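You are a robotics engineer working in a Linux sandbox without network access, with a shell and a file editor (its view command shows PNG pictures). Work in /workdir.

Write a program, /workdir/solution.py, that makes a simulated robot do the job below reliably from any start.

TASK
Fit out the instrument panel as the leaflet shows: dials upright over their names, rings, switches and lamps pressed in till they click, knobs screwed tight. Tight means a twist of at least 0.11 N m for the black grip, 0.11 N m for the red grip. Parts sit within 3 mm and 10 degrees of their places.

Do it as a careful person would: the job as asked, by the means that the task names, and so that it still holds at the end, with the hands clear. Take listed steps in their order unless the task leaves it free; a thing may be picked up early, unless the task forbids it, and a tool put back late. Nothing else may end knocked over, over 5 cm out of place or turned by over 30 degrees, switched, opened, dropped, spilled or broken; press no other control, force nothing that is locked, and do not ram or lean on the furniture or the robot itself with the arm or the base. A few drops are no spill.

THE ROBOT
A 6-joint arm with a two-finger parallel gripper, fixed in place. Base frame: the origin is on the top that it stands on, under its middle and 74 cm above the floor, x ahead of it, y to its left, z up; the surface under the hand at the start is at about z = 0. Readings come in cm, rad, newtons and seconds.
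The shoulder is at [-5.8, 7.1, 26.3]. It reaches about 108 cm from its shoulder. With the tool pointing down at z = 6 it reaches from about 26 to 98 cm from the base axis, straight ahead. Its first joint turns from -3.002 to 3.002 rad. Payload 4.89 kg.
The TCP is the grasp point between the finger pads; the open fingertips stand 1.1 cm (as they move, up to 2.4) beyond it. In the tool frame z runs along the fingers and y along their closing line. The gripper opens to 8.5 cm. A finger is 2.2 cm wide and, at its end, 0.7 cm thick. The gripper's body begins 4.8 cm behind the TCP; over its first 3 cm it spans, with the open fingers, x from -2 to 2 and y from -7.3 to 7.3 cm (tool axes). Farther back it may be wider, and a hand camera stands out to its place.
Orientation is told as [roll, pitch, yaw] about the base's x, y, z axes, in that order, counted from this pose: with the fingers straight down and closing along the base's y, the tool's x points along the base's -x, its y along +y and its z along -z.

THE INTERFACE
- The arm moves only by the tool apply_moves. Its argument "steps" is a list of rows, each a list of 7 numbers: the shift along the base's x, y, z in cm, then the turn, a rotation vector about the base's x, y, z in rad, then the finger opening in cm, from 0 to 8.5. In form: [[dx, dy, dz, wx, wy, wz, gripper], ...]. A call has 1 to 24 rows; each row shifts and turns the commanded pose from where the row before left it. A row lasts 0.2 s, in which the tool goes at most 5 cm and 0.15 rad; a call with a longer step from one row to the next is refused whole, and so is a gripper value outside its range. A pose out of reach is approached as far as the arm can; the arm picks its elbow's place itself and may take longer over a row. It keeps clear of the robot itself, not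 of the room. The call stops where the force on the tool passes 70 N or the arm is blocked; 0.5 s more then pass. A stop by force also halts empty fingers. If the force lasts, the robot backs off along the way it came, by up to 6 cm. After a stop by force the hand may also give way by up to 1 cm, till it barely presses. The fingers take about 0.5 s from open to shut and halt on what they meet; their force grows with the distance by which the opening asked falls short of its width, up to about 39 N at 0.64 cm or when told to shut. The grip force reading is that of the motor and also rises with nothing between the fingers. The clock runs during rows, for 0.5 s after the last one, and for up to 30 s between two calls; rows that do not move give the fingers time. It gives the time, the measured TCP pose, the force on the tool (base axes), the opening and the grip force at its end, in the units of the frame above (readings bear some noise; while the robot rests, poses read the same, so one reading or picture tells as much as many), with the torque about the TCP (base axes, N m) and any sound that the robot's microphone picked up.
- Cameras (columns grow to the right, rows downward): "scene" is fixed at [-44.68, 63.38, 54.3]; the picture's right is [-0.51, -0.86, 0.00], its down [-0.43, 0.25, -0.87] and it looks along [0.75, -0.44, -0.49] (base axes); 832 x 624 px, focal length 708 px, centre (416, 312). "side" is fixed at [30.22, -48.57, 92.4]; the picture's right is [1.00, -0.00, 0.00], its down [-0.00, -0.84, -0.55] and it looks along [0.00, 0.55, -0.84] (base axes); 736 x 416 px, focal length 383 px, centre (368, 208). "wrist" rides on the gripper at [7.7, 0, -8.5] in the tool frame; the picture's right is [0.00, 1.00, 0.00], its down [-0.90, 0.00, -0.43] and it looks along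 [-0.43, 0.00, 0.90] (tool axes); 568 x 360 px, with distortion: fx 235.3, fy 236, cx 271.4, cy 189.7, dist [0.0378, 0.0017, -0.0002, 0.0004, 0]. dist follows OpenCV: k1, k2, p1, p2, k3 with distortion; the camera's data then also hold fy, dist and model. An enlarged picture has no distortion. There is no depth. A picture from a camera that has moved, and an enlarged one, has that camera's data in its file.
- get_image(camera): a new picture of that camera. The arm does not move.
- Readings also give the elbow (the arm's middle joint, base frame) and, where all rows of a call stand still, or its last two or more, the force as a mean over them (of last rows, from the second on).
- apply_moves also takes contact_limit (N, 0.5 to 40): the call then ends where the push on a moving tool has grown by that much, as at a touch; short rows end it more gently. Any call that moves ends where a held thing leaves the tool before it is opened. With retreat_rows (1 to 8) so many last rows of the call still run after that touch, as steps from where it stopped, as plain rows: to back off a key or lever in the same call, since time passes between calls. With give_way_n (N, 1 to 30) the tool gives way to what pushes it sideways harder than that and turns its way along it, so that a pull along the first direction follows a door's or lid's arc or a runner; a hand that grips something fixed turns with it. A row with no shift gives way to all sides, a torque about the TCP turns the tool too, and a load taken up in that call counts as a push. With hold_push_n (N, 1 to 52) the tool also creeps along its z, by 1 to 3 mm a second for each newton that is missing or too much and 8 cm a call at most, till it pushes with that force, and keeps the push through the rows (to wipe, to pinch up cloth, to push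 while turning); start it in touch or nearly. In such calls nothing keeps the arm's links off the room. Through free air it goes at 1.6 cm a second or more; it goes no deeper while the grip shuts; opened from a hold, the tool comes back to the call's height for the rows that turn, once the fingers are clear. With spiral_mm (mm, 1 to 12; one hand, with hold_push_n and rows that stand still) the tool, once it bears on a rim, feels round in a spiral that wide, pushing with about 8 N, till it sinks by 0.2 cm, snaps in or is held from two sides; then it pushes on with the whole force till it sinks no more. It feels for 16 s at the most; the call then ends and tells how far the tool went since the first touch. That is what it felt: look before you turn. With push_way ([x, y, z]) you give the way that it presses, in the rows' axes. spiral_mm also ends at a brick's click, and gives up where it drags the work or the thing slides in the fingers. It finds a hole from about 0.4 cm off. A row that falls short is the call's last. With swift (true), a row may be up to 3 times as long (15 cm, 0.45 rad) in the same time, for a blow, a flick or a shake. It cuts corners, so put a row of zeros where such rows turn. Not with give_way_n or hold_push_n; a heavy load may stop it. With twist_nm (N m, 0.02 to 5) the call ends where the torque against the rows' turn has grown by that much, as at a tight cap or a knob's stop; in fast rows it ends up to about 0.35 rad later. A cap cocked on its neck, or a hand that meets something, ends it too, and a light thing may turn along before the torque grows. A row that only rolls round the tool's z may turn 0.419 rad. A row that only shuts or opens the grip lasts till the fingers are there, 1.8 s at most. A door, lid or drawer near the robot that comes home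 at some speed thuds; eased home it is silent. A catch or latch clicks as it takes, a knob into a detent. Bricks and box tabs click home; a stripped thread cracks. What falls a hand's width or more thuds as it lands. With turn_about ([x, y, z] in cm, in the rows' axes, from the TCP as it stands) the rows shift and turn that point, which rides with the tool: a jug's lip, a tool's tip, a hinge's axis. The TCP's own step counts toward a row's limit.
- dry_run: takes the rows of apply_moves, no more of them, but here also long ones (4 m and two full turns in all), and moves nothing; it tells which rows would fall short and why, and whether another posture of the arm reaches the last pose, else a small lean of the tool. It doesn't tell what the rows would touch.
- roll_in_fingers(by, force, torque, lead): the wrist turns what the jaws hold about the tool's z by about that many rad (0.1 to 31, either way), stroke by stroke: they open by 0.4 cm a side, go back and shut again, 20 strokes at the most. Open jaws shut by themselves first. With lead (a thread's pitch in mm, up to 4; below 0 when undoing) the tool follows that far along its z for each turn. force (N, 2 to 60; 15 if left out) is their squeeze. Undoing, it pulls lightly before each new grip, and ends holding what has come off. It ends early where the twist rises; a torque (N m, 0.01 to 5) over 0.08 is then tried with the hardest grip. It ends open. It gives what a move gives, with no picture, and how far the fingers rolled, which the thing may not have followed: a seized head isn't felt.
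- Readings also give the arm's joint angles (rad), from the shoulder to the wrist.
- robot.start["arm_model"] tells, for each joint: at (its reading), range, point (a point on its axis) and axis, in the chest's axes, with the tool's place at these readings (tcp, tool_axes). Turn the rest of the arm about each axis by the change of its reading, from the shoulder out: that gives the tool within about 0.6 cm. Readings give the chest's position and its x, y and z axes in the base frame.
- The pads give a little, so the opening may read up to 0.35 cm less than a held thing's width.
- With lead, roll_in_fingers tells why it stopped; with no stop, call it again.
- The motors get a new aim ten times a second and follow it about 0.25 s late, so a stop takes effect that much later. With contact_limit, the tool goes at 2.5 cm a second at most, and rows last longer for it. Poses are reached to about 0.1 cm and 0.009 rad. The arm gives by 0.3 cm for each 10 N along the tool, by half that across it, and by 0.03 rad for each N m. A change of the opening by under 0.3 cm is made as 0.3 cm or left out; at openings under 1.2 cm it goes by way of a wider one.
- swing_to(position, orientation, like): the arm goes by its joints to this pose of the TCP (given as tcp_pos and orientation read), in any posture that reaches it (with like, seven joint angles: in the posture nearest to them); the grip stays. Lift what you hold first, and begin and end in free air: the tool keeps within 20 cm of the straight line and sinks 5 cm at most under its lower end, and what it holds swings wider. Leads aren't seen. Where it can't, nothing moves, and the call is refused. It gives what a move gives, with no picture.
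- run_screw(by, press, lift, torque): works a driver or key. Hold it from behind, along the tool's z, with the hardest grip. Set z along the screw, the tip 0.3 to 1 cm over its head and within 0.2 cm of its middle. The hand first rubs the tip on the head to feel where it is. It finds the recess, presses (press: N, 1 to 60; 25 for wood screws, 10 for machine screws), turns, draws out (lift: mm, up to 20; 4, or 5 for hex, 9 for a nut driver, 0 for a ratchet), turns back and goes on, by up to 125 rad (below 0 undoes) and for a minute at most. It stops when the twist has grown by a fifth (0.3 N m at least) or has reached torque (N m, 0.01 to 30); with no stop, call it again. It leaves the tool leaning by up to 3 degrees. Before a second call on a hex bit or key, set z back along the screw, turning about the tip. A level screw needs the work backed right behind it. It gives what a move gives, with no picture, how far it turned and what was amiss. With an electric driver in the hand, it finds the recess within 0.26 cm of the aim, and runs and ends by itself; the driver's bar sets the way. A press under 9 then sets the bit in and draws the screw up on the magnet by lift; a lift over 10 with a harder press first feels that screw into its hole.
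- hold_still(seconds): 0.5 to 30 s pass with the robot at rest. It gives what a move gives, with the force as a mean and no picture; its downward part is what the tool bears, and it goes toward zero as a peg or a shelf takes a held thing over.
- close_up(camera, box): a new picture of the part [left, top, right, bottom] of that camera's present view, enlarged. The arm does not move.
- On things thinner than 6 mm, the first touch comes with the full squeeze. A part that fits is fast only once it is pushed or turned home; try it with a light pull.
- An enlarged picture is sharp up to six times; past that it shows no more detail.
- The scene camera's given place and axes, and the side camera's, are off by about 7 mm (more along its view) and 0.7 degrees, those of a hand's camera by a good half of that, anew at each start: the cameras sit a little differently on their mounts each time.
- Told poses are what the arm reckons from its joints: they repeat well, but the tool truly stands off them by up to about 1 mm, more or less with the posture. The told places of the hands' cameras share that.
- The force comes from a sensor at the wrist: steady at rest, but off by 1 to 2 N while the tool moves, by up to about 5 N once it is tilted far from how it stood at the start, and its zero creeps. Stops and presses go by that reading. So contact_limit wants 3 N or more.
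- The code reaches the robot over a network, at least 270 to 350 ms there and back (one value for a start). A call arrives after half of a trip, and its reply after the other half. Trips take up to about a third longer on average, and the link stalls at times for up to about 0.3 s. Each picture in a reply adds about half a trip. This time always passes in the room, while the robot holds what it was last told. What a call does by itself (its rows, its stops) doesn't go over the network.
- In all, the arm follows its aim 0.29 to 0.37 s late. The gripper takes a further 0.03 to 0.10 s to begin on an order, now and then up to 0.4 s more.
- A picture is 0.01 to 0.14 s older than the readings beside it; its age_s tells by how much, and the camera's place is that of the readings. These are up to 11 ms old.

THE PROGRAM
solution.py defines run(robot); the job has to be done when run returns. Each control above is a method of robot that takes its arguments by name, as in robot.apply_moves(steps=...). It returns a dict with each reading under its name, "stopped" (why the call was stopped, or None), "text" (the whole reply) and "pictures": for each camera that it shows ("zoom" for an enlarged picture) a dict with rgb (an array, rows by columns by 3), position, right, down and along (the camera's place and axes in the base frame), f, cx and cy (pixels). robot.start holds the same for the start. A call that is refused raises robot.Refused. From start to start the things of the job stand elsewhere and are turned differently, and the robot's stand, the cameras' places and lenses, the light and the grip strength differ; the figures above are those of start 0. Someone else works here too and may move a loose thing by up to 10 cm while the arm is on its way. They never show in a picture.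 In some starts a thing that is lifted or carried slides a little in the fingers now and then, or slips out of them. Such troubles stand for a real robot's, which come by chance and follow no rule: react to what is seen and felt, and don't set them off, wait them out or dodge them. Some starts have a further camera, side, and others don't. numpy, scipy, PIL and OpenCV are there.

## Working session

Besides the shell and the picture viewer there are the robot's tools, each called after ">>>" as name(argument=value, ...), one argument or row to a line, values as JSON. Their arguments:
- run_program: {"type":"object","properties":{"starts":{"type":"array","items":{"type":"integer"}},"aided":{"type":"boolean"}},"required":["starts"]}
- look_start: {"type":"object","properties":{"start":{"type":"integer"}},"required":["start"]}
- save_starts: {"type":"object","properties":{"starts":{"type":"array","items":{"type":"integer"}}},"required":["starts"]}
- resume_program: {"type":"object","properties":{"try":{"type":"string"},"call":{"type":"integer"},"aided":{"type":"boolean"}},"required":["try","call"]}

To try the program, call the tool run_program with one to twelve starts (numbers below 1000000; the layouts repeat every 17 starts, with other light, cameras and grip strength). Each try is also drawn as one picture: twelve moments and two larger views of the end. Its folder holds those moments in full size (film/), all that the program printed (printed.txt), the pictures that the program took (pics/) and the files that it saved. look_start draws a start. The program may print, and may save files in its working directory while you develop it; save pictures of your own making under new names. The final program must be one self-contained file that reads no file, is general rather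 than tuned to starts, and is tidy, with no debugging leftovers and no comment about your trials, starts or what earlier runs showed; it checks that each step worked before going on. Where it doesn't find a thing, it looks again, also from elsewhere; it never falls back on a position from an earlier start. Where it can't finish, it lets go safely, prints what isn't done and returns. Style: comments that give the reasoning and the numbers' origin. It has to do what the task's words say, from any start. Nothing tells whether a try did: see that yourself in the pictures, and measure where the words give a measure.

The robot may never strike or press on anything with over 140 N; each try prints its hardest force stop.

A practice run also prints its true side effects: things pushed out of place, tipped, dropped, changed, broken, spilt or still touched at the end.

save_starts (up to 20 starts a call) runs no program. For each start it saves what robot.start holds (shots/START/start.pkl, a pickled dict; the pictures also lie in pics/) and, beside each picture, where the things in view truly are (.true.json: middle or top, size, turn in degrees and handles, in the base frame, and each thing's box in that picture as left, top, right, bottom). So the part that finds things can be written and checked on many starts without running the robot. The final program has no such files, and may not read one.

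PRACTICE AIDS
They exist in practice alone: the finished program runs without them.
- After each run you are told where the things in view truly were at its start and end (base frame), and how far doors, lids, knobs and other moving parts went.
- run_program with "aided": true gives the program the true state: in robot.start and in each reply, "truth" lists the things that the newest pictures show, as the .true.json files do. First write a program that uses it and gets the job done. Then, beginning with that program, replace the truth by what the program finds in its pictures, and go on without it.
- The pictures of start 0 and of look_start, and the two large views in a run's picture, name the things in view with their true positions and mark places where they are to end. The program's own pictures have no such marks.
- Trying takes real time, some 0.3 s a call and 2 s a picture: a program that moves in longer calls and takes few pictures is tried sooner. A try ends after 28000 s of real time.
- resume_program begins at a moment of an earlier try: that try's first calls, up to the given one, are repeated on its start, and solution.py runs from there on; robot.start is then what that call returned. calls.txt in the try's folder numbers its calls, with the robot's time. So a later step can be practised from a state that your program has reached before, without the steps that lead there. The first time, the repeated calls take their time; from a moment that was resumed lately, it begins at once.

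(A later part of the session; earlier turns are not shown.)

>>> run_program(
  starts=[10210,10227,10244,10211,10228,10203,10215,10216,10200,10201,10202,10206],
  aided=true,
)

```text
start 10210: the program ran to its end; ended at 1436 s after 634 calls; force stops 0; side effects: none; picture: runs/046_start10210/film.png
truly, at the start (base frame, cm): fuel gauge middle [34.6, 73.5, 1.7], turned -68.0 degrees; speed gauge middle [26.7, 75.4, 1.7], turned -93.0 degrees; horizon gauge middle [33.2, 83.2, 1.7], turned -96.0 degrees; altitude gauge middle [26.3, 91.8, 1.7], turned -61.0 degrees; engine gauge middle [15.1, 80.9, 1.7], turned -136.0 degrees; starter key middle [43.5, 18.0, 2.6], turned -90.0 degrees; bezel ring middle [17.9, 25.6, 0.8], turned -111.0 degrees; bezel ring middle [19.8, 15.7, 0.8], turned -109.0 degrees; bezel ring middle [34.4, 5.8, 0.8], turned -91.0 degrees; bezel ring middle [31.8, 24.0, 0.8], turned -63.0 degrees; bezel ring middle [35.6, 14.6, 0.8], turned -86.0 degrees; toggle middle [43.5, 86.5, 2.6], turned -90.0 degrees; toggle middle [43.5, 82.0, 2.6], turned -90.0 degrees; toggle middle [43.5, 77.5, 2.6], turned -90.0 degrees; red lens middle [43.5, 13.5, 2.4], turned -90.0 degrees; green lens middle [43.5, 22.5, 2.4], turned -90.0 degrees
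truly, at the end (base frame, cm): fuel gauge middle [33.7, 63.7, 3.5], turned -89.0 degrees; speed gauge middle [39.6, 57.8, 3.5], turned -90.0 degrees; horizon gauge middle [40.8, 50.0, 3.5], turned -90.0 degrees; altitude gauge middle [39.5, 42.2, 3.5], turned -90.0 degrees; engine gauge middle [33.7, 36.3, 3.5], turned -90.0 degrees; starter key middle [33.5, 50.0, 4.9], turned -90.0 degrees; bezel ring middle [39.5, 42.2, 4.8], turned -81.0 degrees; bezel ring middle [33.7, 36.3, 4.8], turned -123.0 degrees; bezel ring middle [40.7, 50.0, 4.8], turned -47.0 degrees; bezel ring middle [33.7, 63.7, 4.8], turned -4.0 degrees; bezel ring middle [39.5, 57.8, 4.8], turned -71.0 degrees; toggle middle [28.5, 45.5, 4.5], turned -90.0 degrees; toggle middle [28.5, 50.0, 4.5], turned -90.0 degrees; toggle middle [28.5, 54.5, 4.5], turned -90.0 degrees; red lens middle [33.5, 54.5, 4.3], turned -60.0 degrees; green lens middle [33.5, 45.5, 4.3], turned -30.0 degrees
The panel is fitted out.

start 10227: the program ran to its end; ended at 1365 s after 588 calls; force stops 0; side effects: none; picture: runs/046_start10227/film.png
truly, at the start (base frame, cm): fuel gauge middle [34.6, 73.5, 1.7], turned -68.0 degrees; speed gauge middle [26.7, 75.4, 1.7], turned -93.0 degrees; horizon gauge middle [33.2, 83.2, 1.7], turned -96.0 degrees; altitude gauge middle [26.3, 91.8, 1.7], turned -61.0 degrees; engine gauge middle [15.1, 80.9, 1.7], turned -136.0 degrees; starter key middle [43.5, 18.0, 2.6], turned -90.0 degrees; bezel ring middle [17.9, 25.6, 0.8], turned -111.0 degrees; bezel ring middle [19.8, 15.7, 0.8], turned -109.0 degrees; bezel ring middle [34.4, 5.8, 0.8], turned -91.0 degrees; bezel ring middle [31.8, 24.0, 0.8], turned -63.0 degrees; bezel ring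 middle [35.6, 14.6, 0.8], turned -86.0 degrees; toggle middle [43.5, 86.5, 2.6], turned -90.0 degrees; toggle middle [43.5, 82.0, 2.6], turned -90.0 degrees; toggle middle [43.5, 77.5, 2.6], turned -90.0 degrees; red lens middle [43.5, 13.5, 2.4], turned -90.0 degrees; green lens middle [43.5, 22.5, 2.4], turned -90.0 degrees
truly, at the end (base frame, cm): fuel gauge middle [33.7, 63.7, 3.5], turned -89.0 degrees; speed gauge middle [39.5, 57.8, 3.5], turned -90.0 degrees; horizon gauge middle [40.7, 50.0, 3.5], turned -90.0 degrees; altitude gauge middle [39.6, 42.2, 3.5], turned -90.0 degrees; engine gauge middle [33.8, 36.3, 3.5], turned -90.0 degrees; starter key middle [33.5, 50.1, 4.9], turned -90.0 degrees; bezel ring middle [39.5, 42.2, 4.8], turned -81.0 degrees; bezel ring middle [33.7, 36.3, 4.8], turned -123.0 degrees; bezel ring middle [40.7, 50.0, 4.8], turned 14.0 degrees; bezel ring middle [33.7, 63.7, 4.8], turned 26.0 degrees; bezel ring middle [39.5, 57.8, 4.8], turned -26.0 degrees; toggle middle [28.5, 45.5, 4.5], turned -90.0 degrees; toggle middle [28.5, 50.0, 4.5], turned -90.0 degrees; toggle middle [28.5, 54.5, 4.5], turned -90.0 degrees; red lens middle [33.5, 54.5, 4.3], turned -60.0 degrees; green lens middle [33.5, 45.5, 4.3], turned -75.0 degrees
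The panel is fitted out.

start 10244: the program ran to its end; ended at 1362 s after 595 calls; force stops 0; side effects: none; picture: runs/046_start10244/film.png
truly, at the start (base frame, cm): fuel gauge middle [34.6, 73.5, 1.7], turned -68.0 degrees; speed gauge middle [26.7, 75.4, 1.7], turned -93.0 degrees; horizon gauge middle [33.2, 83.2, 1.7], turned -96.0 degrees; altitude gauge middle [26.3, 91.8, 1.7], turned -61.0 degrees; engine gauge middle [15.1, 80.9, 1.7], turned -136.0 degrees; starter key middle [43.5, 18.0, 2.6], turned -90.0 degrees; bezel ring middle [17.9, 25.6, 0.8], turned -111.0 degrees; bezel ring middle [19.8, 15.7, 0.8], turned -109.0 degrees; bezel ring middle [34.4, 5.8, 0.8], turned -91.0 degrees; bezel ring middle [31.8, 24.0, 0.8], turned -63.0 degrees; bezel ring middle [35.6, 14.6, 0.8], turned -86.0 degrees; toggle middle [43.5, 86.5, 2.6], turned -90.0 degrees; toggle middle [43.5, 82.0, 2.6], turned -90.0 degrees; toggle middle [43.5, 77.5, 2.6], turned -90.0 degrees; red lens middle [43.5, 13.5, 2.4], turned -90.0 degrees; green lens middle [43.5, 22.5, 2.4], turned -90.0 degrees
truly, at the end (base frame, cm): fuel gauge middle [33.7, 63.7, 3.5], turned -89.0 degrees; speed gauge middle [39.5, 57.8, 3.5], turned -90.0 degrees; horizon gauge middle [40.7, 50.0, 3.5], turned -89.0 degrees; altitude gauge middle [39.5, 42.3, 3.5], turned -90.0 degrees; engine gauge middle [33.7, 36.3, 3.5], turned -90.0 degrees; starter key middle [33.5, 50.1, 4.9], turned -90.0 degrees; bezel ring middle [39.5, 42.2, 4.8], turned -81.0 degrees; bezel ring middle [33.7, 36.3, 4.8], turned -94.0 degrees; bezel ring middle [40.7, 50.0, 4.8], turned -61.0 degrees; bezel ring middle [33.7, 63.7, 4.8], turned -78.0 degrees; bezel ring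 middle [39.5, 57.8, 4.8], turned -40.0 degrees; toggle middle [28.5, 45.5, 4.5], turned -90.0 degrees; toggle middle [28.5, 50.0, 4.5], turned -90.0 degrees; toggle middle [28.5, 54.5, 4.5], turned -90.0 degrees; red lens middle [33.5, 54.5, 4.3], turned 0.0 degrees; green lens middle [33.5, 45.5, 4.3], turned -89.0 degrees
The panel is fitted out.

start 10211: the program ran to its end; ended at 1124 s after 577 calls; force stops 0; side effects: none; picture: runs/046_start10211/film.png
truly, at the start (base frame, cm): fuel gauge middle [34.7, 72.8, 1.7], turned -50.0 degrees; speed gauge middle [16.9, 64.7, 1.7], turned -116.0 degrees; horizon gauge middle [36.5, 80.2, 1.7], turned -93.0 degrees; altitude gauge middle [21.8, 95.1, 1.7], turned -29.0 degrees; engine gauge middle [18.7, 78.0, 1.7], turned -92.0 degrees; starter key middle [43.5, 18.0, 2.6], turned -90.0 degrees; bezel ring middle [15.7, 32.9, 0.8], turned -57.0 degrees; bezel ring middle [25.1, 21.5, 0.8], turned -60.0 degrees; bezel ring middle [35.3, 3.1, 0.8], turned -85.0 degrees; bezel ring middle [45.1, 33.6, 0.8], turned -117.0 degrees; bezel ring middle [37.6, 24.4, 0.8], turned -83.0 degrees; toggle middle [43.5, 86.5, 2.6], turned -90.0 degrees; toggle middle [43.5, 82.0, 2.6], turned -90.0 degrees; toggle middle [43.5, 77.5, 2.6], turned -90.0 degrees; red lens middle [43.5, 13.5, 2.4], turned -90.0 degrees; green lens middle [43.5, 22.5, 2.4], turned -90.0 degrees
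truly, at the end (base frame, cm): fuel gauge middle [33.7, 63.7, 3.5], turned -90.0 degrees; speed gauge middle [39.5, 57.8, 3.5], turned -89.0 degrees; horizon gauge middle [40.7, 50.1, 3.5], turned -90.0 degrees; altitude gauge middle [39.5, 42.2, 3.5], turned -152.0 degrees; engine gauge middle [33.8, 36.3, 3.5], turned -91.0 degrees; starter key middle [43.5, 18.0, 2.6], turned -90.0 degrees; bezel ring middle [39.5, 57.8, 4.8], turned -8.0 degrees; bezel ring middle [25.1, 21.5, 0.8], turned -60.0 degrees; bezel ring middle [39.5, 42.2, 4.9], turned 121.0 degrees; bezel ring middle [40.7, 50.0, 4.8], turned -72.0 degrees; bezel ring middle [33.7, 63.7, 4.8], turned -83.0 degrees; toggle middle [43.5, 86.5, 2.6], turned -90.0 degrees; toggle middle [43.5, 82.0, 2.6], turned -90.0 degrees; toggle middle [43.5, 77.5, 2.6], turned -90.0 degrees; red lens middle [43.5, 13.5, 2.4], turned -90.0 degrees; green lens middle [43.5, 22.5, 2.4], turned -90.0 degrees
Stopped at the altitude gauge: it has fallen where it cannot be gripped.
Not fitted: altitude gauge, bezel ring, bezel ring, toggle, toggle, toggle, red lens, green lens, black knob, red knob, starter key.

start 10228: the program ran to its end; ended at 1368 s after 615 calls; force stops 0; side effects: none; picture: runs/046_start10228/film.png
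truly, at the start (base frame, cm): fuel gauge middle [34.7, 72.8, 1.7], turned -50.0 degrees; speed gauge middle [16.9, 64.7, 1.7], turned -116.0 degrees; horizon gauge middle [36.5, 80.2, 1.7], turned -93.0 degrees; altitude gauge middle [21.8, 95.1, 1.7], turned -29.0 degrees; engine gauge middle [18.7, 78.0, 1.7], turned -92.0 degrees; starter key middle [43.5, 18.0, 2.6], turned -90.0 degrees; bezel ring middle [15.7, 32.9, 0.8], turned -57.0 degrees; bezel ring middle [25.1, 21.5, 0.8], turned -60.0 degrees; bezel ring middle [35.3, 3.1, 0.8], turned -85.0 degrees; bezel ring middle [45.1, 33.6, 0.8], turned -117.0 degrees; bezel ring middle [37.6, 24.4, 0.8], turned -83.0 degrees; toggle middle [43.5, 86.5, 2.6], turned -90.0 degrees; toggle middle [43.5, 82.0, 2.6], turned -90.0 degrees; toggle middle [43.5, 77.5, 2.6], turned -90.0 degrees; red lens middle [43.5, 13.5, 2.4], turned -90.0 degrees; green lens middle [43.5, 22.5, 2.4], turned -90.0 degrees
truly, at the end (base frame, cm): fuel gauge middle [33.7, 63.8, 3.5], turned -90.0 degrees; speed gauge middle [39.5, 57.8, 3.5], turned -86.0 degrees; horizon gauge middle [40.7, 50.0, 3.5], turned -91.0 degrees; altitude gauge middle [39.5, 42.2, 3.5], turned -89.0 degrees; engine gauge middle [33.7, 36.3, 3.5], turned -90.0 degrees; starter key middle [33.5, 50.1, 4.9], turned -89.0 degrees; bezel ring middle [40.7, 50.0, 4.8], turned -87.0 degrees; bezel ring middle [33.7, 36.3, 4.8], turned -45.0 degrees; bezel ring middle [39.5, 42.2, 4.8], turned -55.0 degrees; bezel ring middle [33.7, 63.7, 4.8], turned -63.0 degrees; bezel ring middle [39.5, 57.8, 4.8], turned -67.0 degrees; toggle middle [28.5, 45.5, 4.5], turned -88.0 degrees; toggle middle [28.5, 50.0, 4.5], turned -90.0 degrees; toggle middle [28.5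, 54.5, 4.5], turned -90.0 degrees; red lens middle [33.5, 54.5, 4.3], turned 0.0 degrees; green lens middle [33.5, 45.5, 4.3], turned -65.0 degrees
The panel is fitted out.

start 10203: the program ran to its end; ended at 1452 s after 645 calls; force stops 0; side effects: none; picture: runs/046_start10203/film.png
truly, at the start (base frame, cm): fuel gauge middle [76.3, -28.9, 1.7], turned -153.0 degrees; speed gauge middle [77.0, -11.8, 1.7], turned 164.0 degrees; horizon gauge middle [85.3, -29.4, 1.7], turned 155.0 degrees; altitude gauge middle [98.4, -18.5, 1.7], turned -101.0 degrees; engine gauge middle [89.6, -11.5, 1.7], turned 170.0 degrees; starter key middle [23.0, -38.5, 2.6], turned 180.0 degrees; bezel ring middle [42.2, -8.5, 0.8], turned 145.0 degrees; bezel ring middle [25.2, -10.0, 0.8], turned -148.0 degrees; bezel ring middle [24.8, -20.5, 0.8], turned -143.0 degrees; bezel ring middle [31.0, -30.2, 0.8], turned -175.0 degrees; bezel ring middle [18.0, -30.9, 0.8], turned 159.0 degrees; toggle middle [91.5, -38.5, 2.6], turned 180.0 degrees; toggle middle [87.0, -38.5, 2.6], turned 180.0 degrees; toggle middle [82.5, -38.5, 2.6], turned 180.0 degrees; red lens middle [18.5, -38.5, 2.4], turned 180.0 degrees; green lens middle [27.5, -38.5, 2.4], turned 180.0 degrees
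truly, at the end (base frame, cm): fuel gauge middle [68.7, -28.7, 3.5], turned -180.0 degrees; speed gauge middle [62.8, -34.5, 3.5], turned 180.0 degrees; horizon gauge middle [55.0, -35.7, 3.5], turned 180.0 degrees; altitude gauge middle [47.2, -34.5, 3.5], turned -180.0 degrees; engine gauge middle [41.4, -28.7, 3.5], turned 180.0 degrees; starter key middle [55.0, -28.5, 4.9], turned -180.0 degrees; bezel ring middle [62.8, -34.5, 4.8], turned 176.0 degrees; bezel ring middle [41.3, -28.7, 4.8], turned -103.0 degrees; bezel ring middle [47.2, -34.5, 4.8], turned -98.0 degrees; bezel ring middle [68.7, -28.7, 4.8], turned -175.0 degrees; bezel ring middle [55.0, -35.7, 4.8], turned 159.0 degrees; toggle middle [50.5, -23.5, 4.5], turned -180.0 degrees; toggle middle [55.0, -23.5, 4.5], turned 180.0 degrees; toggle middle [59.5, -23.5, 4.5], turned -180.0 degrees; red lens middle [59.5, -28.5, 4.3], turned -90.0 degrees; green lens middle [50.5, -28.5, 4.3], turned -120.0 degrees
The panel is fitted out.

start 10215: the program ran to its end; ended at 1451 s after 624 calls; force stops 0; side effects: none; picture: runs/046_start10215/film.png
truly, at the start (base frame, cm): fuel gauge middle [23.7, 36.5, 1.7], turned -29.0 degrees; speed gauge middle [0.2, 20.2, 1.7], turned -108.0 degrees; horizon gauge middle [11.7, 33.3, 1.7], turned -13.0 degrees; altitude gauge middle [-6.1, 27.7, 1.7], turned -2.0 degrees; engine gauge middle [-0.2, 38.7, 1.7], turned -35.0 degrees; starter key middle [60.5, 1.0, 2.6], turned -45.0 degrees; bezel ring middle [33.8, -12.9, 0.8], turned -50.0 degrees; bezel ring middle [45.3, -16.1, 0.8], turned -53.0 degrees; bezel ring middle [56.3, -18.1, 0.8], turned -64.0 degrees; bezel ring middle [47.6, -1.1, 0.8], turned -52.0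 degrees; bezel ring middle [53.6, -8.5, 0.8], turned -37.0 degrees; toggle middle [12.0, 49.5, 2.6], turned -45.0 degrees; toggle middle [15.2, 46.3, 2.6], turned -45.0 degrees; toggle middle [18.4, 43.1, 2.6], turned -45.0 degrees; red lens middle [63.6, -2.1, 2.4], turned -45.0 degrees; green lens middle [57.3, 4.2, 2.4], turned -45.0 degrees
truly, at the end (base frame, cm): fuel gauge middle [21.2, 26.4, 3.5], turned -45.0 degrees; speed gauge middle [29.5, 26.4, 3.5], turned -45.0 degrees; horizon gauge middle [35.9, 21.7, 3.5], turned -45.0 degrees; altitude gauge middle [40.6, 15.3, 3.5], turned -45.0 degrees; engine gauge middle [40.6, 7.1, 3.5], turned -45.0 degrees; starter key middle [30.7, 16.6, 4.9], turned -45.0 degrees; bezel ring middle [40.6, 7.1, 4.8], turned -20.0 degrees; bezel ring middle [35.9, 21.7, 4.8], turned 52.0 degrees; bezel ring middle [40.5, 15.3, 4.8], turned -4.0 degrees; bezel ring middle [21.2, 26.4, 4.8], turned -7.0 degrees; bezel ring middle [29.5, 26.4, 4.8], turned 53.0 degrees; toggle middle [24.0, 16.3, 4.5], turned -45.0 degrees; toggle middle [27.2, 13.1, 4.5], turned -45.0 degrees; toggle middle [30.4, 9.9, 4.5], turned -45.0 degrees; red lens middle [27.6, 19.8, 4.3], turned -45.0 degrees; green lens middle [33.9, 13.4, 4.3], turned -60.0 degrees
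The panel is fitted out.

start 10216: the program ran to its end; ended at 1387 s after 592 calls; force stops 0; side effects: none; picture: runs/046_start10216/film.png
truly, at the start (base frame, cm): fuel gauge middle [18.7, 33.8, 1.7], turned -28.0 degrees; speed gauge middle [4.7, 17.3, 1.7], turned -77.0 degrees; horizon gauge middle [7.5, 30.1, 1.7], turned -49.0 degrees; altitude gauge middle [-9.9, 32.6, 1.7], turned -3.0 degrees; engine gauge middle [5.2, 41.8, 1.7], turned -85.0 degrees; starter key middle [60.5, 1.0, 2.6], turned -45.0 degrees; bezel ring middle [32.6, -10.2, 0.8], turned -67.0 degrees; bezel ring middle [43.3, -5.9, 0.8], turned -44.0 degrees; bezel ring middle [49.2, -17.6, 0.8], turned -63.0 degrees; bezel ring middle [51.1, 7.2, 0.8], turned -83.0 degrees; bezel ring middle [57.5, -5.1, 0.8], turned -49.0 degrees; toggle middle [12.0, 49.5, 2.6], turned -45.0 degrees; toggle middle [15.2, 46.3, 2.6], turned -45.0 degrees; toggle middle [18.4, 43.1, 2.6], turned -45.0 degrees; red lens middle [63.6, -2.1, 2.4], turned -45.0 degrees; green lens middle [57.3, 4.2, 2.4], turned -45.0 degrees
truly, at the end (base frame, cm): fuel gauge middle [21.2, 26.5, 3.5], turned -44.0 degrees; speed gauge middle [29.5, 26.3, 3.5], turned -45.0 degrees; horizon gauge middle [35.9, 21.6, 3.5], turned -45.0 degrees; altitude gauge middle [40.5, 15.3, 3.5], turned -45.0 degrees; engine gauge middle [40.6, 7.1, 3.5], turned -45.0 degrees; starter key middle [30.7, 16.6, 4.9], turned -45.0 degrees; bezel ring middle [40.6, 7.1, 4.8], turned -22.0 degrees; bezel ring middle [21.2, 26.4, 4.8], turned 61.0 degrees; bezel ring middle [40.5, 15.3, 4.8], turned 10.0 degrees; bezel ring middle [29.5, 26.4, 4.8], turned -68.0 degrees; bezel ring middle [35.9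, 21.7, 4.8], turned 11.0 degrees; toggle middle [24.0, 16.3, 4.5], turned -45.0 degrees; toggle middle [30.4, 9.9, 4.5], turned -44.0 degrees; toggle middle [27.2, 13.1, 4.5], turned -45.0 degrees; red lens middle [27.6, 19.8, 4.3], turned -45.0 degrees; green lens middle [33.9, 13.4, 4.3], turned -60.0 degrees
The panel is fitted out.

start 10200: the program ran to its end; ended at 1392 s after 610 calls; force stops 0; side effects: none; picture: runs/046_start10200/film.png
truly, at the start (base frame, cm): fuel gauge middle [17.8, 33.2, 1.7], turned -15.0 degrees; speed gauge middle [6.8, 28.2, 1.7], turned -63.0 degrees; horizon gauge middle [7.6, 44.9, 1.7], turned -54.0 degrees; altitude gauge middle [-6.5, 31.5, 1.7], turned 14.0 degrees; engine gauge middle [0.2, 38.3, 1.7], turned -49.0 degrees; starter key middle [60.5, 1.1, 2.6], turned -45.0 degrees; bezel ring middle [29.4, -10.7, 0.8], turned -30.0 degrees; bezel ring middle [46.8, -11.3, 0.8], turned -19.0 degrees; bezel ring middle [52.5, -21.3, 0.8], turned -76.0 degrees; bezel ring middle [47.0, 1.6, 0.8], turned -44.0 degrees; bezel ring middle [54.9, -5.8, 0.8], turned -30.0 degrees; toggle middle [12.0, 49.5, 2.6], turned -45.0 degrees; toggle middle [15.2, 46.3, 2.6], turned -45.0 degrees; toggle middle [18.4, 43.1, 2.6], turned -45.0 degrees; red lens middle [63.6, -2.1, 2.4], turned -45.0 degrees; green lens middle [57.3, 4.2, 2.4], turned -45.0 degrees
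truly, at the end (base frame, cm): fuel gauge middle [21.2, 26.4, 3.5], turned -44.0 degrees; speed gauge middle [29.4, 26.4, 3.5], turned -45.0 degrees; horizon gauge middle [35.8, 21.7, 3.5], turned -45.0 degrees; altitude gauge middle [40.5, 15.4, 3.5], turned -45.0 degrees; engine gauge middle [40.5, 7.1, 3.5], turned -45.0 degrees; starter key middle [30.7, 16.6, 4.9], turned -45.0 degrees; bezel ring middle [40.6, 7.1, 4.8], turned 15.0 degrees; bezel ring middle [35.9, 21.7, 4.8], turned -20.0 degrees; bezel ring middle [40.5, 15.3, 4.8], turned -1.0 degrees; bezel ring middle [21.2, 26.4, 4.8], turned 47.0 degrees; bezel ring middle [29.5, 26.4, 4.8], turned 61.0 degrees; toggle middle [27.2, 13.1, 4.5], turned -45.0 degrees; toggle middle [30.4, 9.9, 4.5], turned -45.0 degrees; toggle middle [24.0, 16.3, 4.5], turned -45.0 degrees; red lens middle [27.6, 19.8, 4.3], turned 0.0 degrees; green lens middle [33.9, 13.4, 4.3], turned -45.0 degrees
The panel is fitted out.

start 10201: the program ran to its end; ended at 1424 s after 612 calls; force stops 0; side effects: none; picture: runs/046_start10201/film.png
truly, at the start (base frame, cm): fuel gauge middle [39.7, 31.5, 1.7], turned -77.0 degrees; speed gauge middle [18.2, 21.8, 1.7], turned -89.0 degrees; horizon gauge middle [34.3, 42.6, 1.7], turned -80.0 degrees; altitude gauge middle [16.7, 51.8, 1.7], turned -14.0 degrees; engine gauge middle [12.7, 38.9, 1.7], turned -82.0 degrees; starter key middle [43.5, -22.0, 2.6], turned -90.0 degrees; bezel ring middle [19.2, -3.7, 0.8], turned -75.0 degrees; bezel ring middle [22.0, -18.1, 0.8], turned -111.0 degrees; bezel ring middle [13.8, -28.8, 0.8], turned -97.0 degrees; bezel ring middle [35.2, -14.0, 0.8], turned -81.0 degrees; bezel ring middle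 [26.8, -27.9, 0.8], turned -81.0 degrees; toggle middle [43.5, 46.5, 2.6], turned -90.0 degrees; toggle middle [43.5, 42.0, 2.6], turned -90.0 degrees; toggle middle [43.5, 37.5, 2.6], turned -90.0 degrees; red lens middle [43.5, -26.5, 2.4], turned -90.0 degrees; green lens middle [43.5, -17.5, 2.4], turned -90.0 degrees
truly, at the end (base frame, cm): fuel gauge middle [33.7, 23.7, 3.5], turned -89.0 degrees; speed gauge middle [39.5, 17.8, 3.5], turned -90.0 degrees; horizon gauge middle [40.7, 10.0, 3.5], turned -90.0 degrees; altitude gauge middle [39.5, 2.2, 3.5], turned -89.0 degrees; engine gauge middle [33.6, -3.7, 3.5], turned -90.0 degrees; starter key middle [33.4, 10.0, 4.9], turned -90.0 degrees; bezel ring middle [33.7, -3.7, 4.8], turned -75.0 degrees; bezel ring middle [40.7, 10.0, 4.8], turned -21.0 degrees; bezel ring middle [39.5, 2.2, 4.8], turned -82.0 degrees; bezel ring middle [33.7, 23.7, 4.8], turned 54.0 degrees; bezel ring middle [39.5, 17.8, 4.8], turned 84.0 degrees; toggle middle [28.5, 14.5, 4.5], turned -90.0 degrees; toggle middle [28.5, 5.5, 4.5], turned -90.0 degrees; toggle middle [28.5, 10.0, 4.5], turned -90.0 degrees; red lens middle [33.5, 14.5, 4.3], turned -45.0 degrees; green lens middle [33.5, 5.5, 4.3], turned -60.0 degrees
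The panel is fitted out.

start 10202: the program ran to its end; ended at 1586 s after 699 calls; force stops 0; side effects: none; picture: runs/046_start10202/film.png
truly, at the start (base frame, cm): fuel gauge middle [25.8, 36.4, 1.7], turned -45.0 degrees; speed gauge middle [16.3, 32.5, 1.7], turned -53.0 degrees; horizon gauge middle [8.9, 28.0, 1.7], turned -22.0 degrees; altitude gauge middle [-7.3, 27.7, 1.7], turned -27.0 degrees; engine gauge middle [6.9, 43.1, 1.7], turned -68.0 degrees; starter key middle [60.5, 1.0, 2.6], turned -45.0 degrees; bezel ring middle [39.3, -7.5, 0.8], turned -44.0 degrees; bezel ring middle [46.8, -10.9, 0.8], turned -50.0 degrees; bezel ring middle [53.8, -16.7, 0.8], turned -38.0 degrees; bezel ring middle [47.4, 4.7, 0.8], turned -54.0 degrees; bezel ring middle [52.6, -4.2, 0.8], turned -18.0 degrees; toggle middle [12.0, 49.5, 2.6], turned -45.0 degrees; toggle middle [15.2, 46.3, 2.6], turned -45.0 degrees; toggle middle [18.4, 43.1, 2.6], turned -45.0 degrees; red lens middle [63.6, -2.1, 2.4], turned -45.0 degrees; green lens middle [57.3, 4.2, 2.4], turned -45.0 degrees
truly, at the end (base frame, cm): fuel gauge middle [21.2, 26.4, 3.5], turned -44.0 degrees; speed gauge middle [29.5, 26.4, 3.5], turned -45.0 degrees; horizon gauge middle [35.8, 21.7, 3.5], turned -45.0 degrees; altitude gauge middle [40.5, 15.4, 3.5], turned -45.0 degrees; engine gauge middle [40.6, 7.1, 3.5], turned -45.0 degrees; starter key middle [30.8, 16.6, 4.9], turned -45.0 degrees; bezel ring middle [40.6, 7.1, 4.8], turned -35.0 degrees; bezel ring middle [21.2, 26.4, 4.8], turned -50.0 degrees; bezel ring middle [40.5, 15.3, 4.8], turned 37.0 degrees; bezel ring middle [29.5, 26.4, 4.8], turned 21.0 degrees; bezel ring middle [35.9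, 21.7, 4.8], turned -4.0 degrees; toggle middle [24.0, 16.3, 4.5], turned -45.0 degrees; toggle middle [30.4, 9.9, 4.5], turned -45.0 degrees; toggle middle [27.2, 13.1, 4.5], turned -45.0 degrees; red lens middle [27.6, 19.8, 4.3], turned -45.0 degrees; green lens middle [33.9, 13.4, 4.3], turned 0.0 degrees
The panel is fitted out.

start 10206: the program ran to its end; ended at 1499 s after 679 calls; force stops 0; side effects: none; picture: runs/046_start10206/film.png
truly, at the start (base frame, cm): fuel gauge middle [43.3, 19.5, 1.7], turned -54.0 degrees; speed gauge middle [20.5, 19.5, 1.7], turned -141.0 degrees; horizon gauge middle [35.3, 26.7, 1.7], turned -88.0 degrees; altitude gauge middle [12.0, 36.1, 1.7], turned -64.0 degrees; engine gauge middle [24.7, 28.1, 1.7], turned -92.0 degrees; starter key middle [43.5, -32.0, 2.6], turned -90.0 degrees; bezel ring middle [16.8, -12.3, 0.8], turned -92.0 degrees; bezel ring middle [19.5, -22.3, 0.8], turned -56.0 degrees; bezel ring middle [12.6, -34.1, 0.8], turned -93.0 degrees; bezel ring middle [43.9, -17.3, 0.8], turned -99.0 degrees; bezel ring middle [35.1, -34.8, 0.8], turned -53.0 degrees; toggle middle [43.5, 36.5, 2.6], turned -90.0 degrees; toggle middle [43.5, 32.0, 2.6], turned -90.0 degrees; toggle middle [43.5, 27.5, 2.6], turned -90.0 degrees; red lens middle [43.5, -36.5, 2.4], turned -90.0 degrees; green lens middle [43.5, -27.5, 2.4], turned -90.0 degrees
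truly, at the end (base frame, cm): fuel gauge middle [33.7, 13.7, 3.5], turned -89.0 degrees; speed gauge middle [39.5, 7.8, 3.5], turned -90.0 degrees; horizon gauge middle [40.7, 0.0, 3.5], turned -90.0 degrees; altitude gauge middle [39.5, -7.9, 3.5], turned -90.0 degrees; engine gauge middle [33.7, -13.7, 3.5], turned -91.0 degrees; starter key middle [33.5, 0.0, 4.9], turned -90.0 degrees; bezel ring middle [33.7, -13.7, 4.8], turned -53.0 degrees; bezel ring middle [39.5, 7.8, 4.8], turned -56.0 degrees; bezel ring middle [39.5, -7.8, 4.8], turned 12.0 degrees; bezel ring middle [40.7, 0.0, 4.8], turned -54.0 degrees; bezel ring middle [33.7, 13.7, 4.8], turned 83.0 degrees; toggle middle [28.5, 0.0, 4.5], turned -90.0 degrees; toggle middle [28.5, -4.5, 4.5], turned -90.0 degrees; toggle middle [28.5, 4.5, 4.5], turned -90.0 degrees; red lens middle [33.5, 4.5, 4.3], turned -45.0 degrees; green lens middle [33.5, -4.5, 4.3], turned -60.0 degrees
The panel is fitted out.
```

```bash
cd /workdir; cat src/*.py > solution.py; cmp solution.py bak/solution_039.py && echo clean; grep -n "passed its limit\|leant on\|blocked" -B2 runs/046_*/trace.txt | cut -c1-260 | head -20; grep "!!\|put away\|fallen\|caught\|grip False" runs/046_*/short.txt | cut -c6-130 | uniq | head -40
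```

```text
clean
046_start10201/short.txt:  put away 2.64
046_start10202/short.txt:  !! grip it was lost in lifting
046_start10202/short.txt:  !! fit it was lost in lifting
046_start10202/short.txt:  put away 3.85
046_start10202/short.txt:  fallen engine gauge 29 3 12 [ 5.8 44.   1.7] tilt 1 score 0.68 true ([5.7, 43.9, 1.7], 0)
046_start10202/short.txt:  fallen engine gauge 32 3 3 [ 5.7 43.9  1.8] tilt 2 score 0.62 true ([5.7, 43.9, 1.7], 0)
046_start10202/short.txt:  grip False lean 0.0 posture 1 gap 6.92
046_start10202/short.txt:  put away 2.55
046_start10203/short.txt:  grip False lean 0.0 posture 1 gap 6.12
046_start10203/short.txt:  put away 2.64
046_start10206/short.txt:  grip False lean 0.0 posture -1 gap 6.12
046_start10206/short.txt:  put away 2.6
046_start10210/short.txt:  put away 2.56
046_start10210/short.txt:  !! fit the way was cut short
046_start10210/short.txt:  put away 1.63
046_start10210/short.txt:  fallen red knob 60 3 8 [22.1 45.8  1. ] tilt 3 score 0.71 true []
046_start10210/short.txt:  fallen red knob 63 3 3 [22.1 45.8  0.9] tilt 0 score 0.70 true []
046_start10211/short.txt:  caught True
046_start10211/short.txt:  grip False lean 0.0 posture 1 gap 6.8
046_start10211/short.txt:  !! check_dial it turned its dial
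046_start10211/short.txt:  !! fit it turned its dial
046_start10211/short.txt:  grip False lean 0.0 posture 1 gap 6.12
046_start10211/short.txt:  fallen fuel gauge 42 3 12 [39.9 42.3  4.2] tilt 19 score 0.57 true []
046_start10211/short.txt:  fallen fuel gauge 45 3 3 [40.1 42.5  3.9] tilt 5 score 0.54 true []
046_start10211/short.txt:  grip False lean 0.0 posture 1 gap 6.12
046_start10211/short.txt:  fallen fuel gauge 48 3 12 [39.8 42.5  4. ] tilt 14 score 0.57 true []
046_start10211/short.txt:  fallen fuel gauge 51 3 3 [39.9 42.6  3.9] tilt 4 score 0.55 true []
046_start10211/short.txt:  grip False lean 0.0 posture 1 gap 6.16
046_start10211/short.txt:  !! recover it has fallen where it cannot be gripped
046_start10211/short.txt:  !! fit it has fallen where it cannot be gripped
046_start10211/short.txt:  fallen fuel gauge 54 3 12 [39.6 42.3  4.1] tilt 8 score 0.57 true []
046_start10211/short.txt:  fallen fuel gauge 57 3 3 [39.6 42.3  4.2] tilt 11 score 0.51 true []
046_start10211/short.txt:  grip False lean 0.0 posture 1 gap 6.08
046_start10211/short.txt:  fallen fuel gauge 60 3 12 [39.6 42.3  4.2] tilt 8 score 0.57 true []
046_start10211/short.txt:  fallen fuel gauge 63 3 3 [39.6 42.3  4.2] tilt 9 score 0.52 true []
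046_start10211/short.txt:  grip False lean 0.0 posture 1 gap 6.12
046_start10211/short.txt:  !! recover it has fallen where it cannot be gripped
046_start10211/short.txt:  !! fit it has fallen where it cannot be gripped
046_start10211/short.txt:  fallen fuel gauge 66 3 12 [39.9 42.1  4.1] tilt 5 score 0.58 true []
046_start10211/short.txt:  fallen fuel gauge 69 3 3 [40.1 42.1  4.1] tilt 12 score 0.52 true []
```

```bash
cd /workdir && diff -q solution.py bak/solution_039.py; ls runs | tail -15; cat runs/046_start10211/short.txt | head -150
```

```text
043_start9003
044_start9003
045_start9003
046_start10200
046_start10201
046_start10202
046_start10203
046_start10206
046_start10210
046_start10211
046_start10215
046_start10216
046_start10227
046_start10228
046_start10244
  swing True 
panel [33.53 50.09] 270.25 [-0.37 -0.9  -0.07] [ 0.6 -0.9 -4.1 -0.9 -0.7  0.6 -0.1]
  swing True 
  search 18 True 18
fuel gauge 94.1 1 #49
  seen fuel gauge [ 0.   -0.05] 0.5 0.96
  in 0.00 [ 0.   -0.05]  
  check fuel gauge [0.   0.05] -0.7 0.98
speed gauge 138.5 1 #74
  seen speed gauge [-0.05  0.  ] 0.0 0.94
  shove from z 6.67
  spiral from z 6.67
  caught True
  in 0.62 [-0.02 -0.1 ]  
  check speed gauge [ 0.   -0.05] 1.0 0.97
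horizon gauge 189.7 1 #103
  seen horizon gauge [0. 0.] -0.0 0.98
  in 0.06 [-0.05  0.03]  
  check horizon gauge [0.   0.09] -0.4 0.98
altitude gauge 228.0 1 #126
  seen altitude gauge [0. 0.] -0.1 0.92
  grip True lean -0.35 posture 1 gap 4.8
  in -0.04 [0.05 0.02]  
  check altitude gauge [0.05 0.09] 0.1 0.85
engine gauge 276.6 1 #151
  seen engine gauge [-0.05  0.  ] 0.2 0.95
  in -0.04 [ 0.04 -0.01]  
  check engine gauge [0.05 0.  ] -0.7 0.98
bezel ring 319.3 1 #176
  seen bezel ring [ 0.2  -0.32] 0.0 0.42
  in 0.15 [0.04 0.04]  
  check fuel gauge [0.05 0.  ] -0.5 0.97
  pressed 24
bezel ring 373.9 1 #209
  seen bezel ring [-0.04  0.02] 0.0 0.44
  in 0.05 [-0.02 -0.02]  
  check speed gauge [0.   0.05] 1.4 0.95
  pressed 24
bezel ring 427.6 1 #242
  seen bezel ring [-0.01 -0.02] 0.0 0.42
  in 0.14 [0.01 0.02]  
  check horizon gauge [0.   0.09] -0.2 0.97
  pressed 24
bezel ring 480.4 1 #274
  seen bezel ring [0.21 0.29] 0.0 0.35
  shove from z 7.29
  in 0.35 [ 0.02 -0.01]  
  check fuel gauge [-0.3   0.09] -145.0 0.38
  check fuel gauge [-0.26 -0.09] -144.0 0.38
  check fuel gauge [0.   0.44] -161.2 0.39
  check fuel gauge [ 0.23 -0.4 ] -132.1 0.45
  grip False lean 0.0 posture 1 gap 6.8
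  !! check_dial it turned its dial
  !! fit it turned its dial
altitude gauge 552.8 1 #317
  grip False lean 0.0 posture 1 gap 6.12
  fallen fuel gauge 42 3 12 [39.9 42.3  4.2] tilt 19 score 0.57 true []
  fallen fuel gauge 45 3 3 [40.1 42.5  3.9] tilt 5 score 0.54 true []
  grip False lean 0.0 posture 1 gap 6.12
  fallen fuel gauge 48 3 12 [39.8 42.5  4. ] tilt 14 score 0.57 true []
  fallen fuel gauge 51 3 3 [39.9 42.6  3.9] tilt 4 score 0.55 true []
  grip False lean 0.0 posture 1 gap 6.16
  !! recover it has fallen where it cannot be gripped
  !! fit it has fallen where it cannot be gripped
altitude gauge 712.8 1 #389
  fallen fuel gauge 54 3 12 [39.6 42.3  4.1] tilt 8 score 0.57 true []
  fallen fuel gauge 57 3 3 [39.6 42.3  4.2] tilt 11 score 0.51 true []
  grip False lean 0.0 posture 1 gap 6.08
  fallen fuel gauge 60 3 12 [39.6 42.3  4.2] tilt 8 score 0.57 true []
  fallen fuel gauge 63 3 3 [39.6 42.3  4.2] tilt 9 score 0.52 true []
  grip False lean 0.0 posture 1 gap 6.12
  !! recover it has fallen where it cannot be gripped
  !! fit it has fallen where it cannot be gripped
altitude gauge 849.5 1 #450
  fallen fuel gauge 66 3 12 [39.9 42.1  4.1] tilt 5 score 0.58 true []
  fallen fuel gauge 69 3 3 [40.1 42.1  4.1] tilt 12 score 0.52 true []
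  grip False lean 0.0 posture 1 gap 6.12
  fallen fuel gauge 72 3 12 [39.7 42.3  4.3] tilt 14 score 0.56 true []
  fallen fuel gauge 75 3 3 [40.1 42.5  3.9] tilt 13 score 0.53 true []
  grip False lean 0.0 posture 1 gap 6.12
  !! recover it has fallen where it cannot be gripped
  !! fit it has fallen where it cannot be gripped
altitude gauge 983.8 1 #511
  fallen fuel gauge 78 3 12 [39.8 42.2  4. ] tilt 16 score 0.58 true []
  fallen fuel gauge 81 3 3 [39.6 42.3  4.2] tilt 19 score 0.51 true []
  grip False lean 0.0 posture 1 gap 6.12
  fallen fuel gauge 84 3 12 [39.7 42.3  4.1] tilt 15 score 0.58 true []
  fallen fuel gauge 87 3 3 [39.5 42.2  4.2] tilt 17 score 0.51 true []
  grip False lean 0.0 posture 1 gap 6.12
  !! recover it has fallen where it cannot be gripped
  !! fit it has fallen where it cannot be gripped
Stopped at the altitude gauge: it has fallen where it cannot be gripped.
Not fitted: altitude gauge, bezel ring, bezel ring, toggle, toggle, toggle, red lens, green lens, black knob, red knob, starter key.
```

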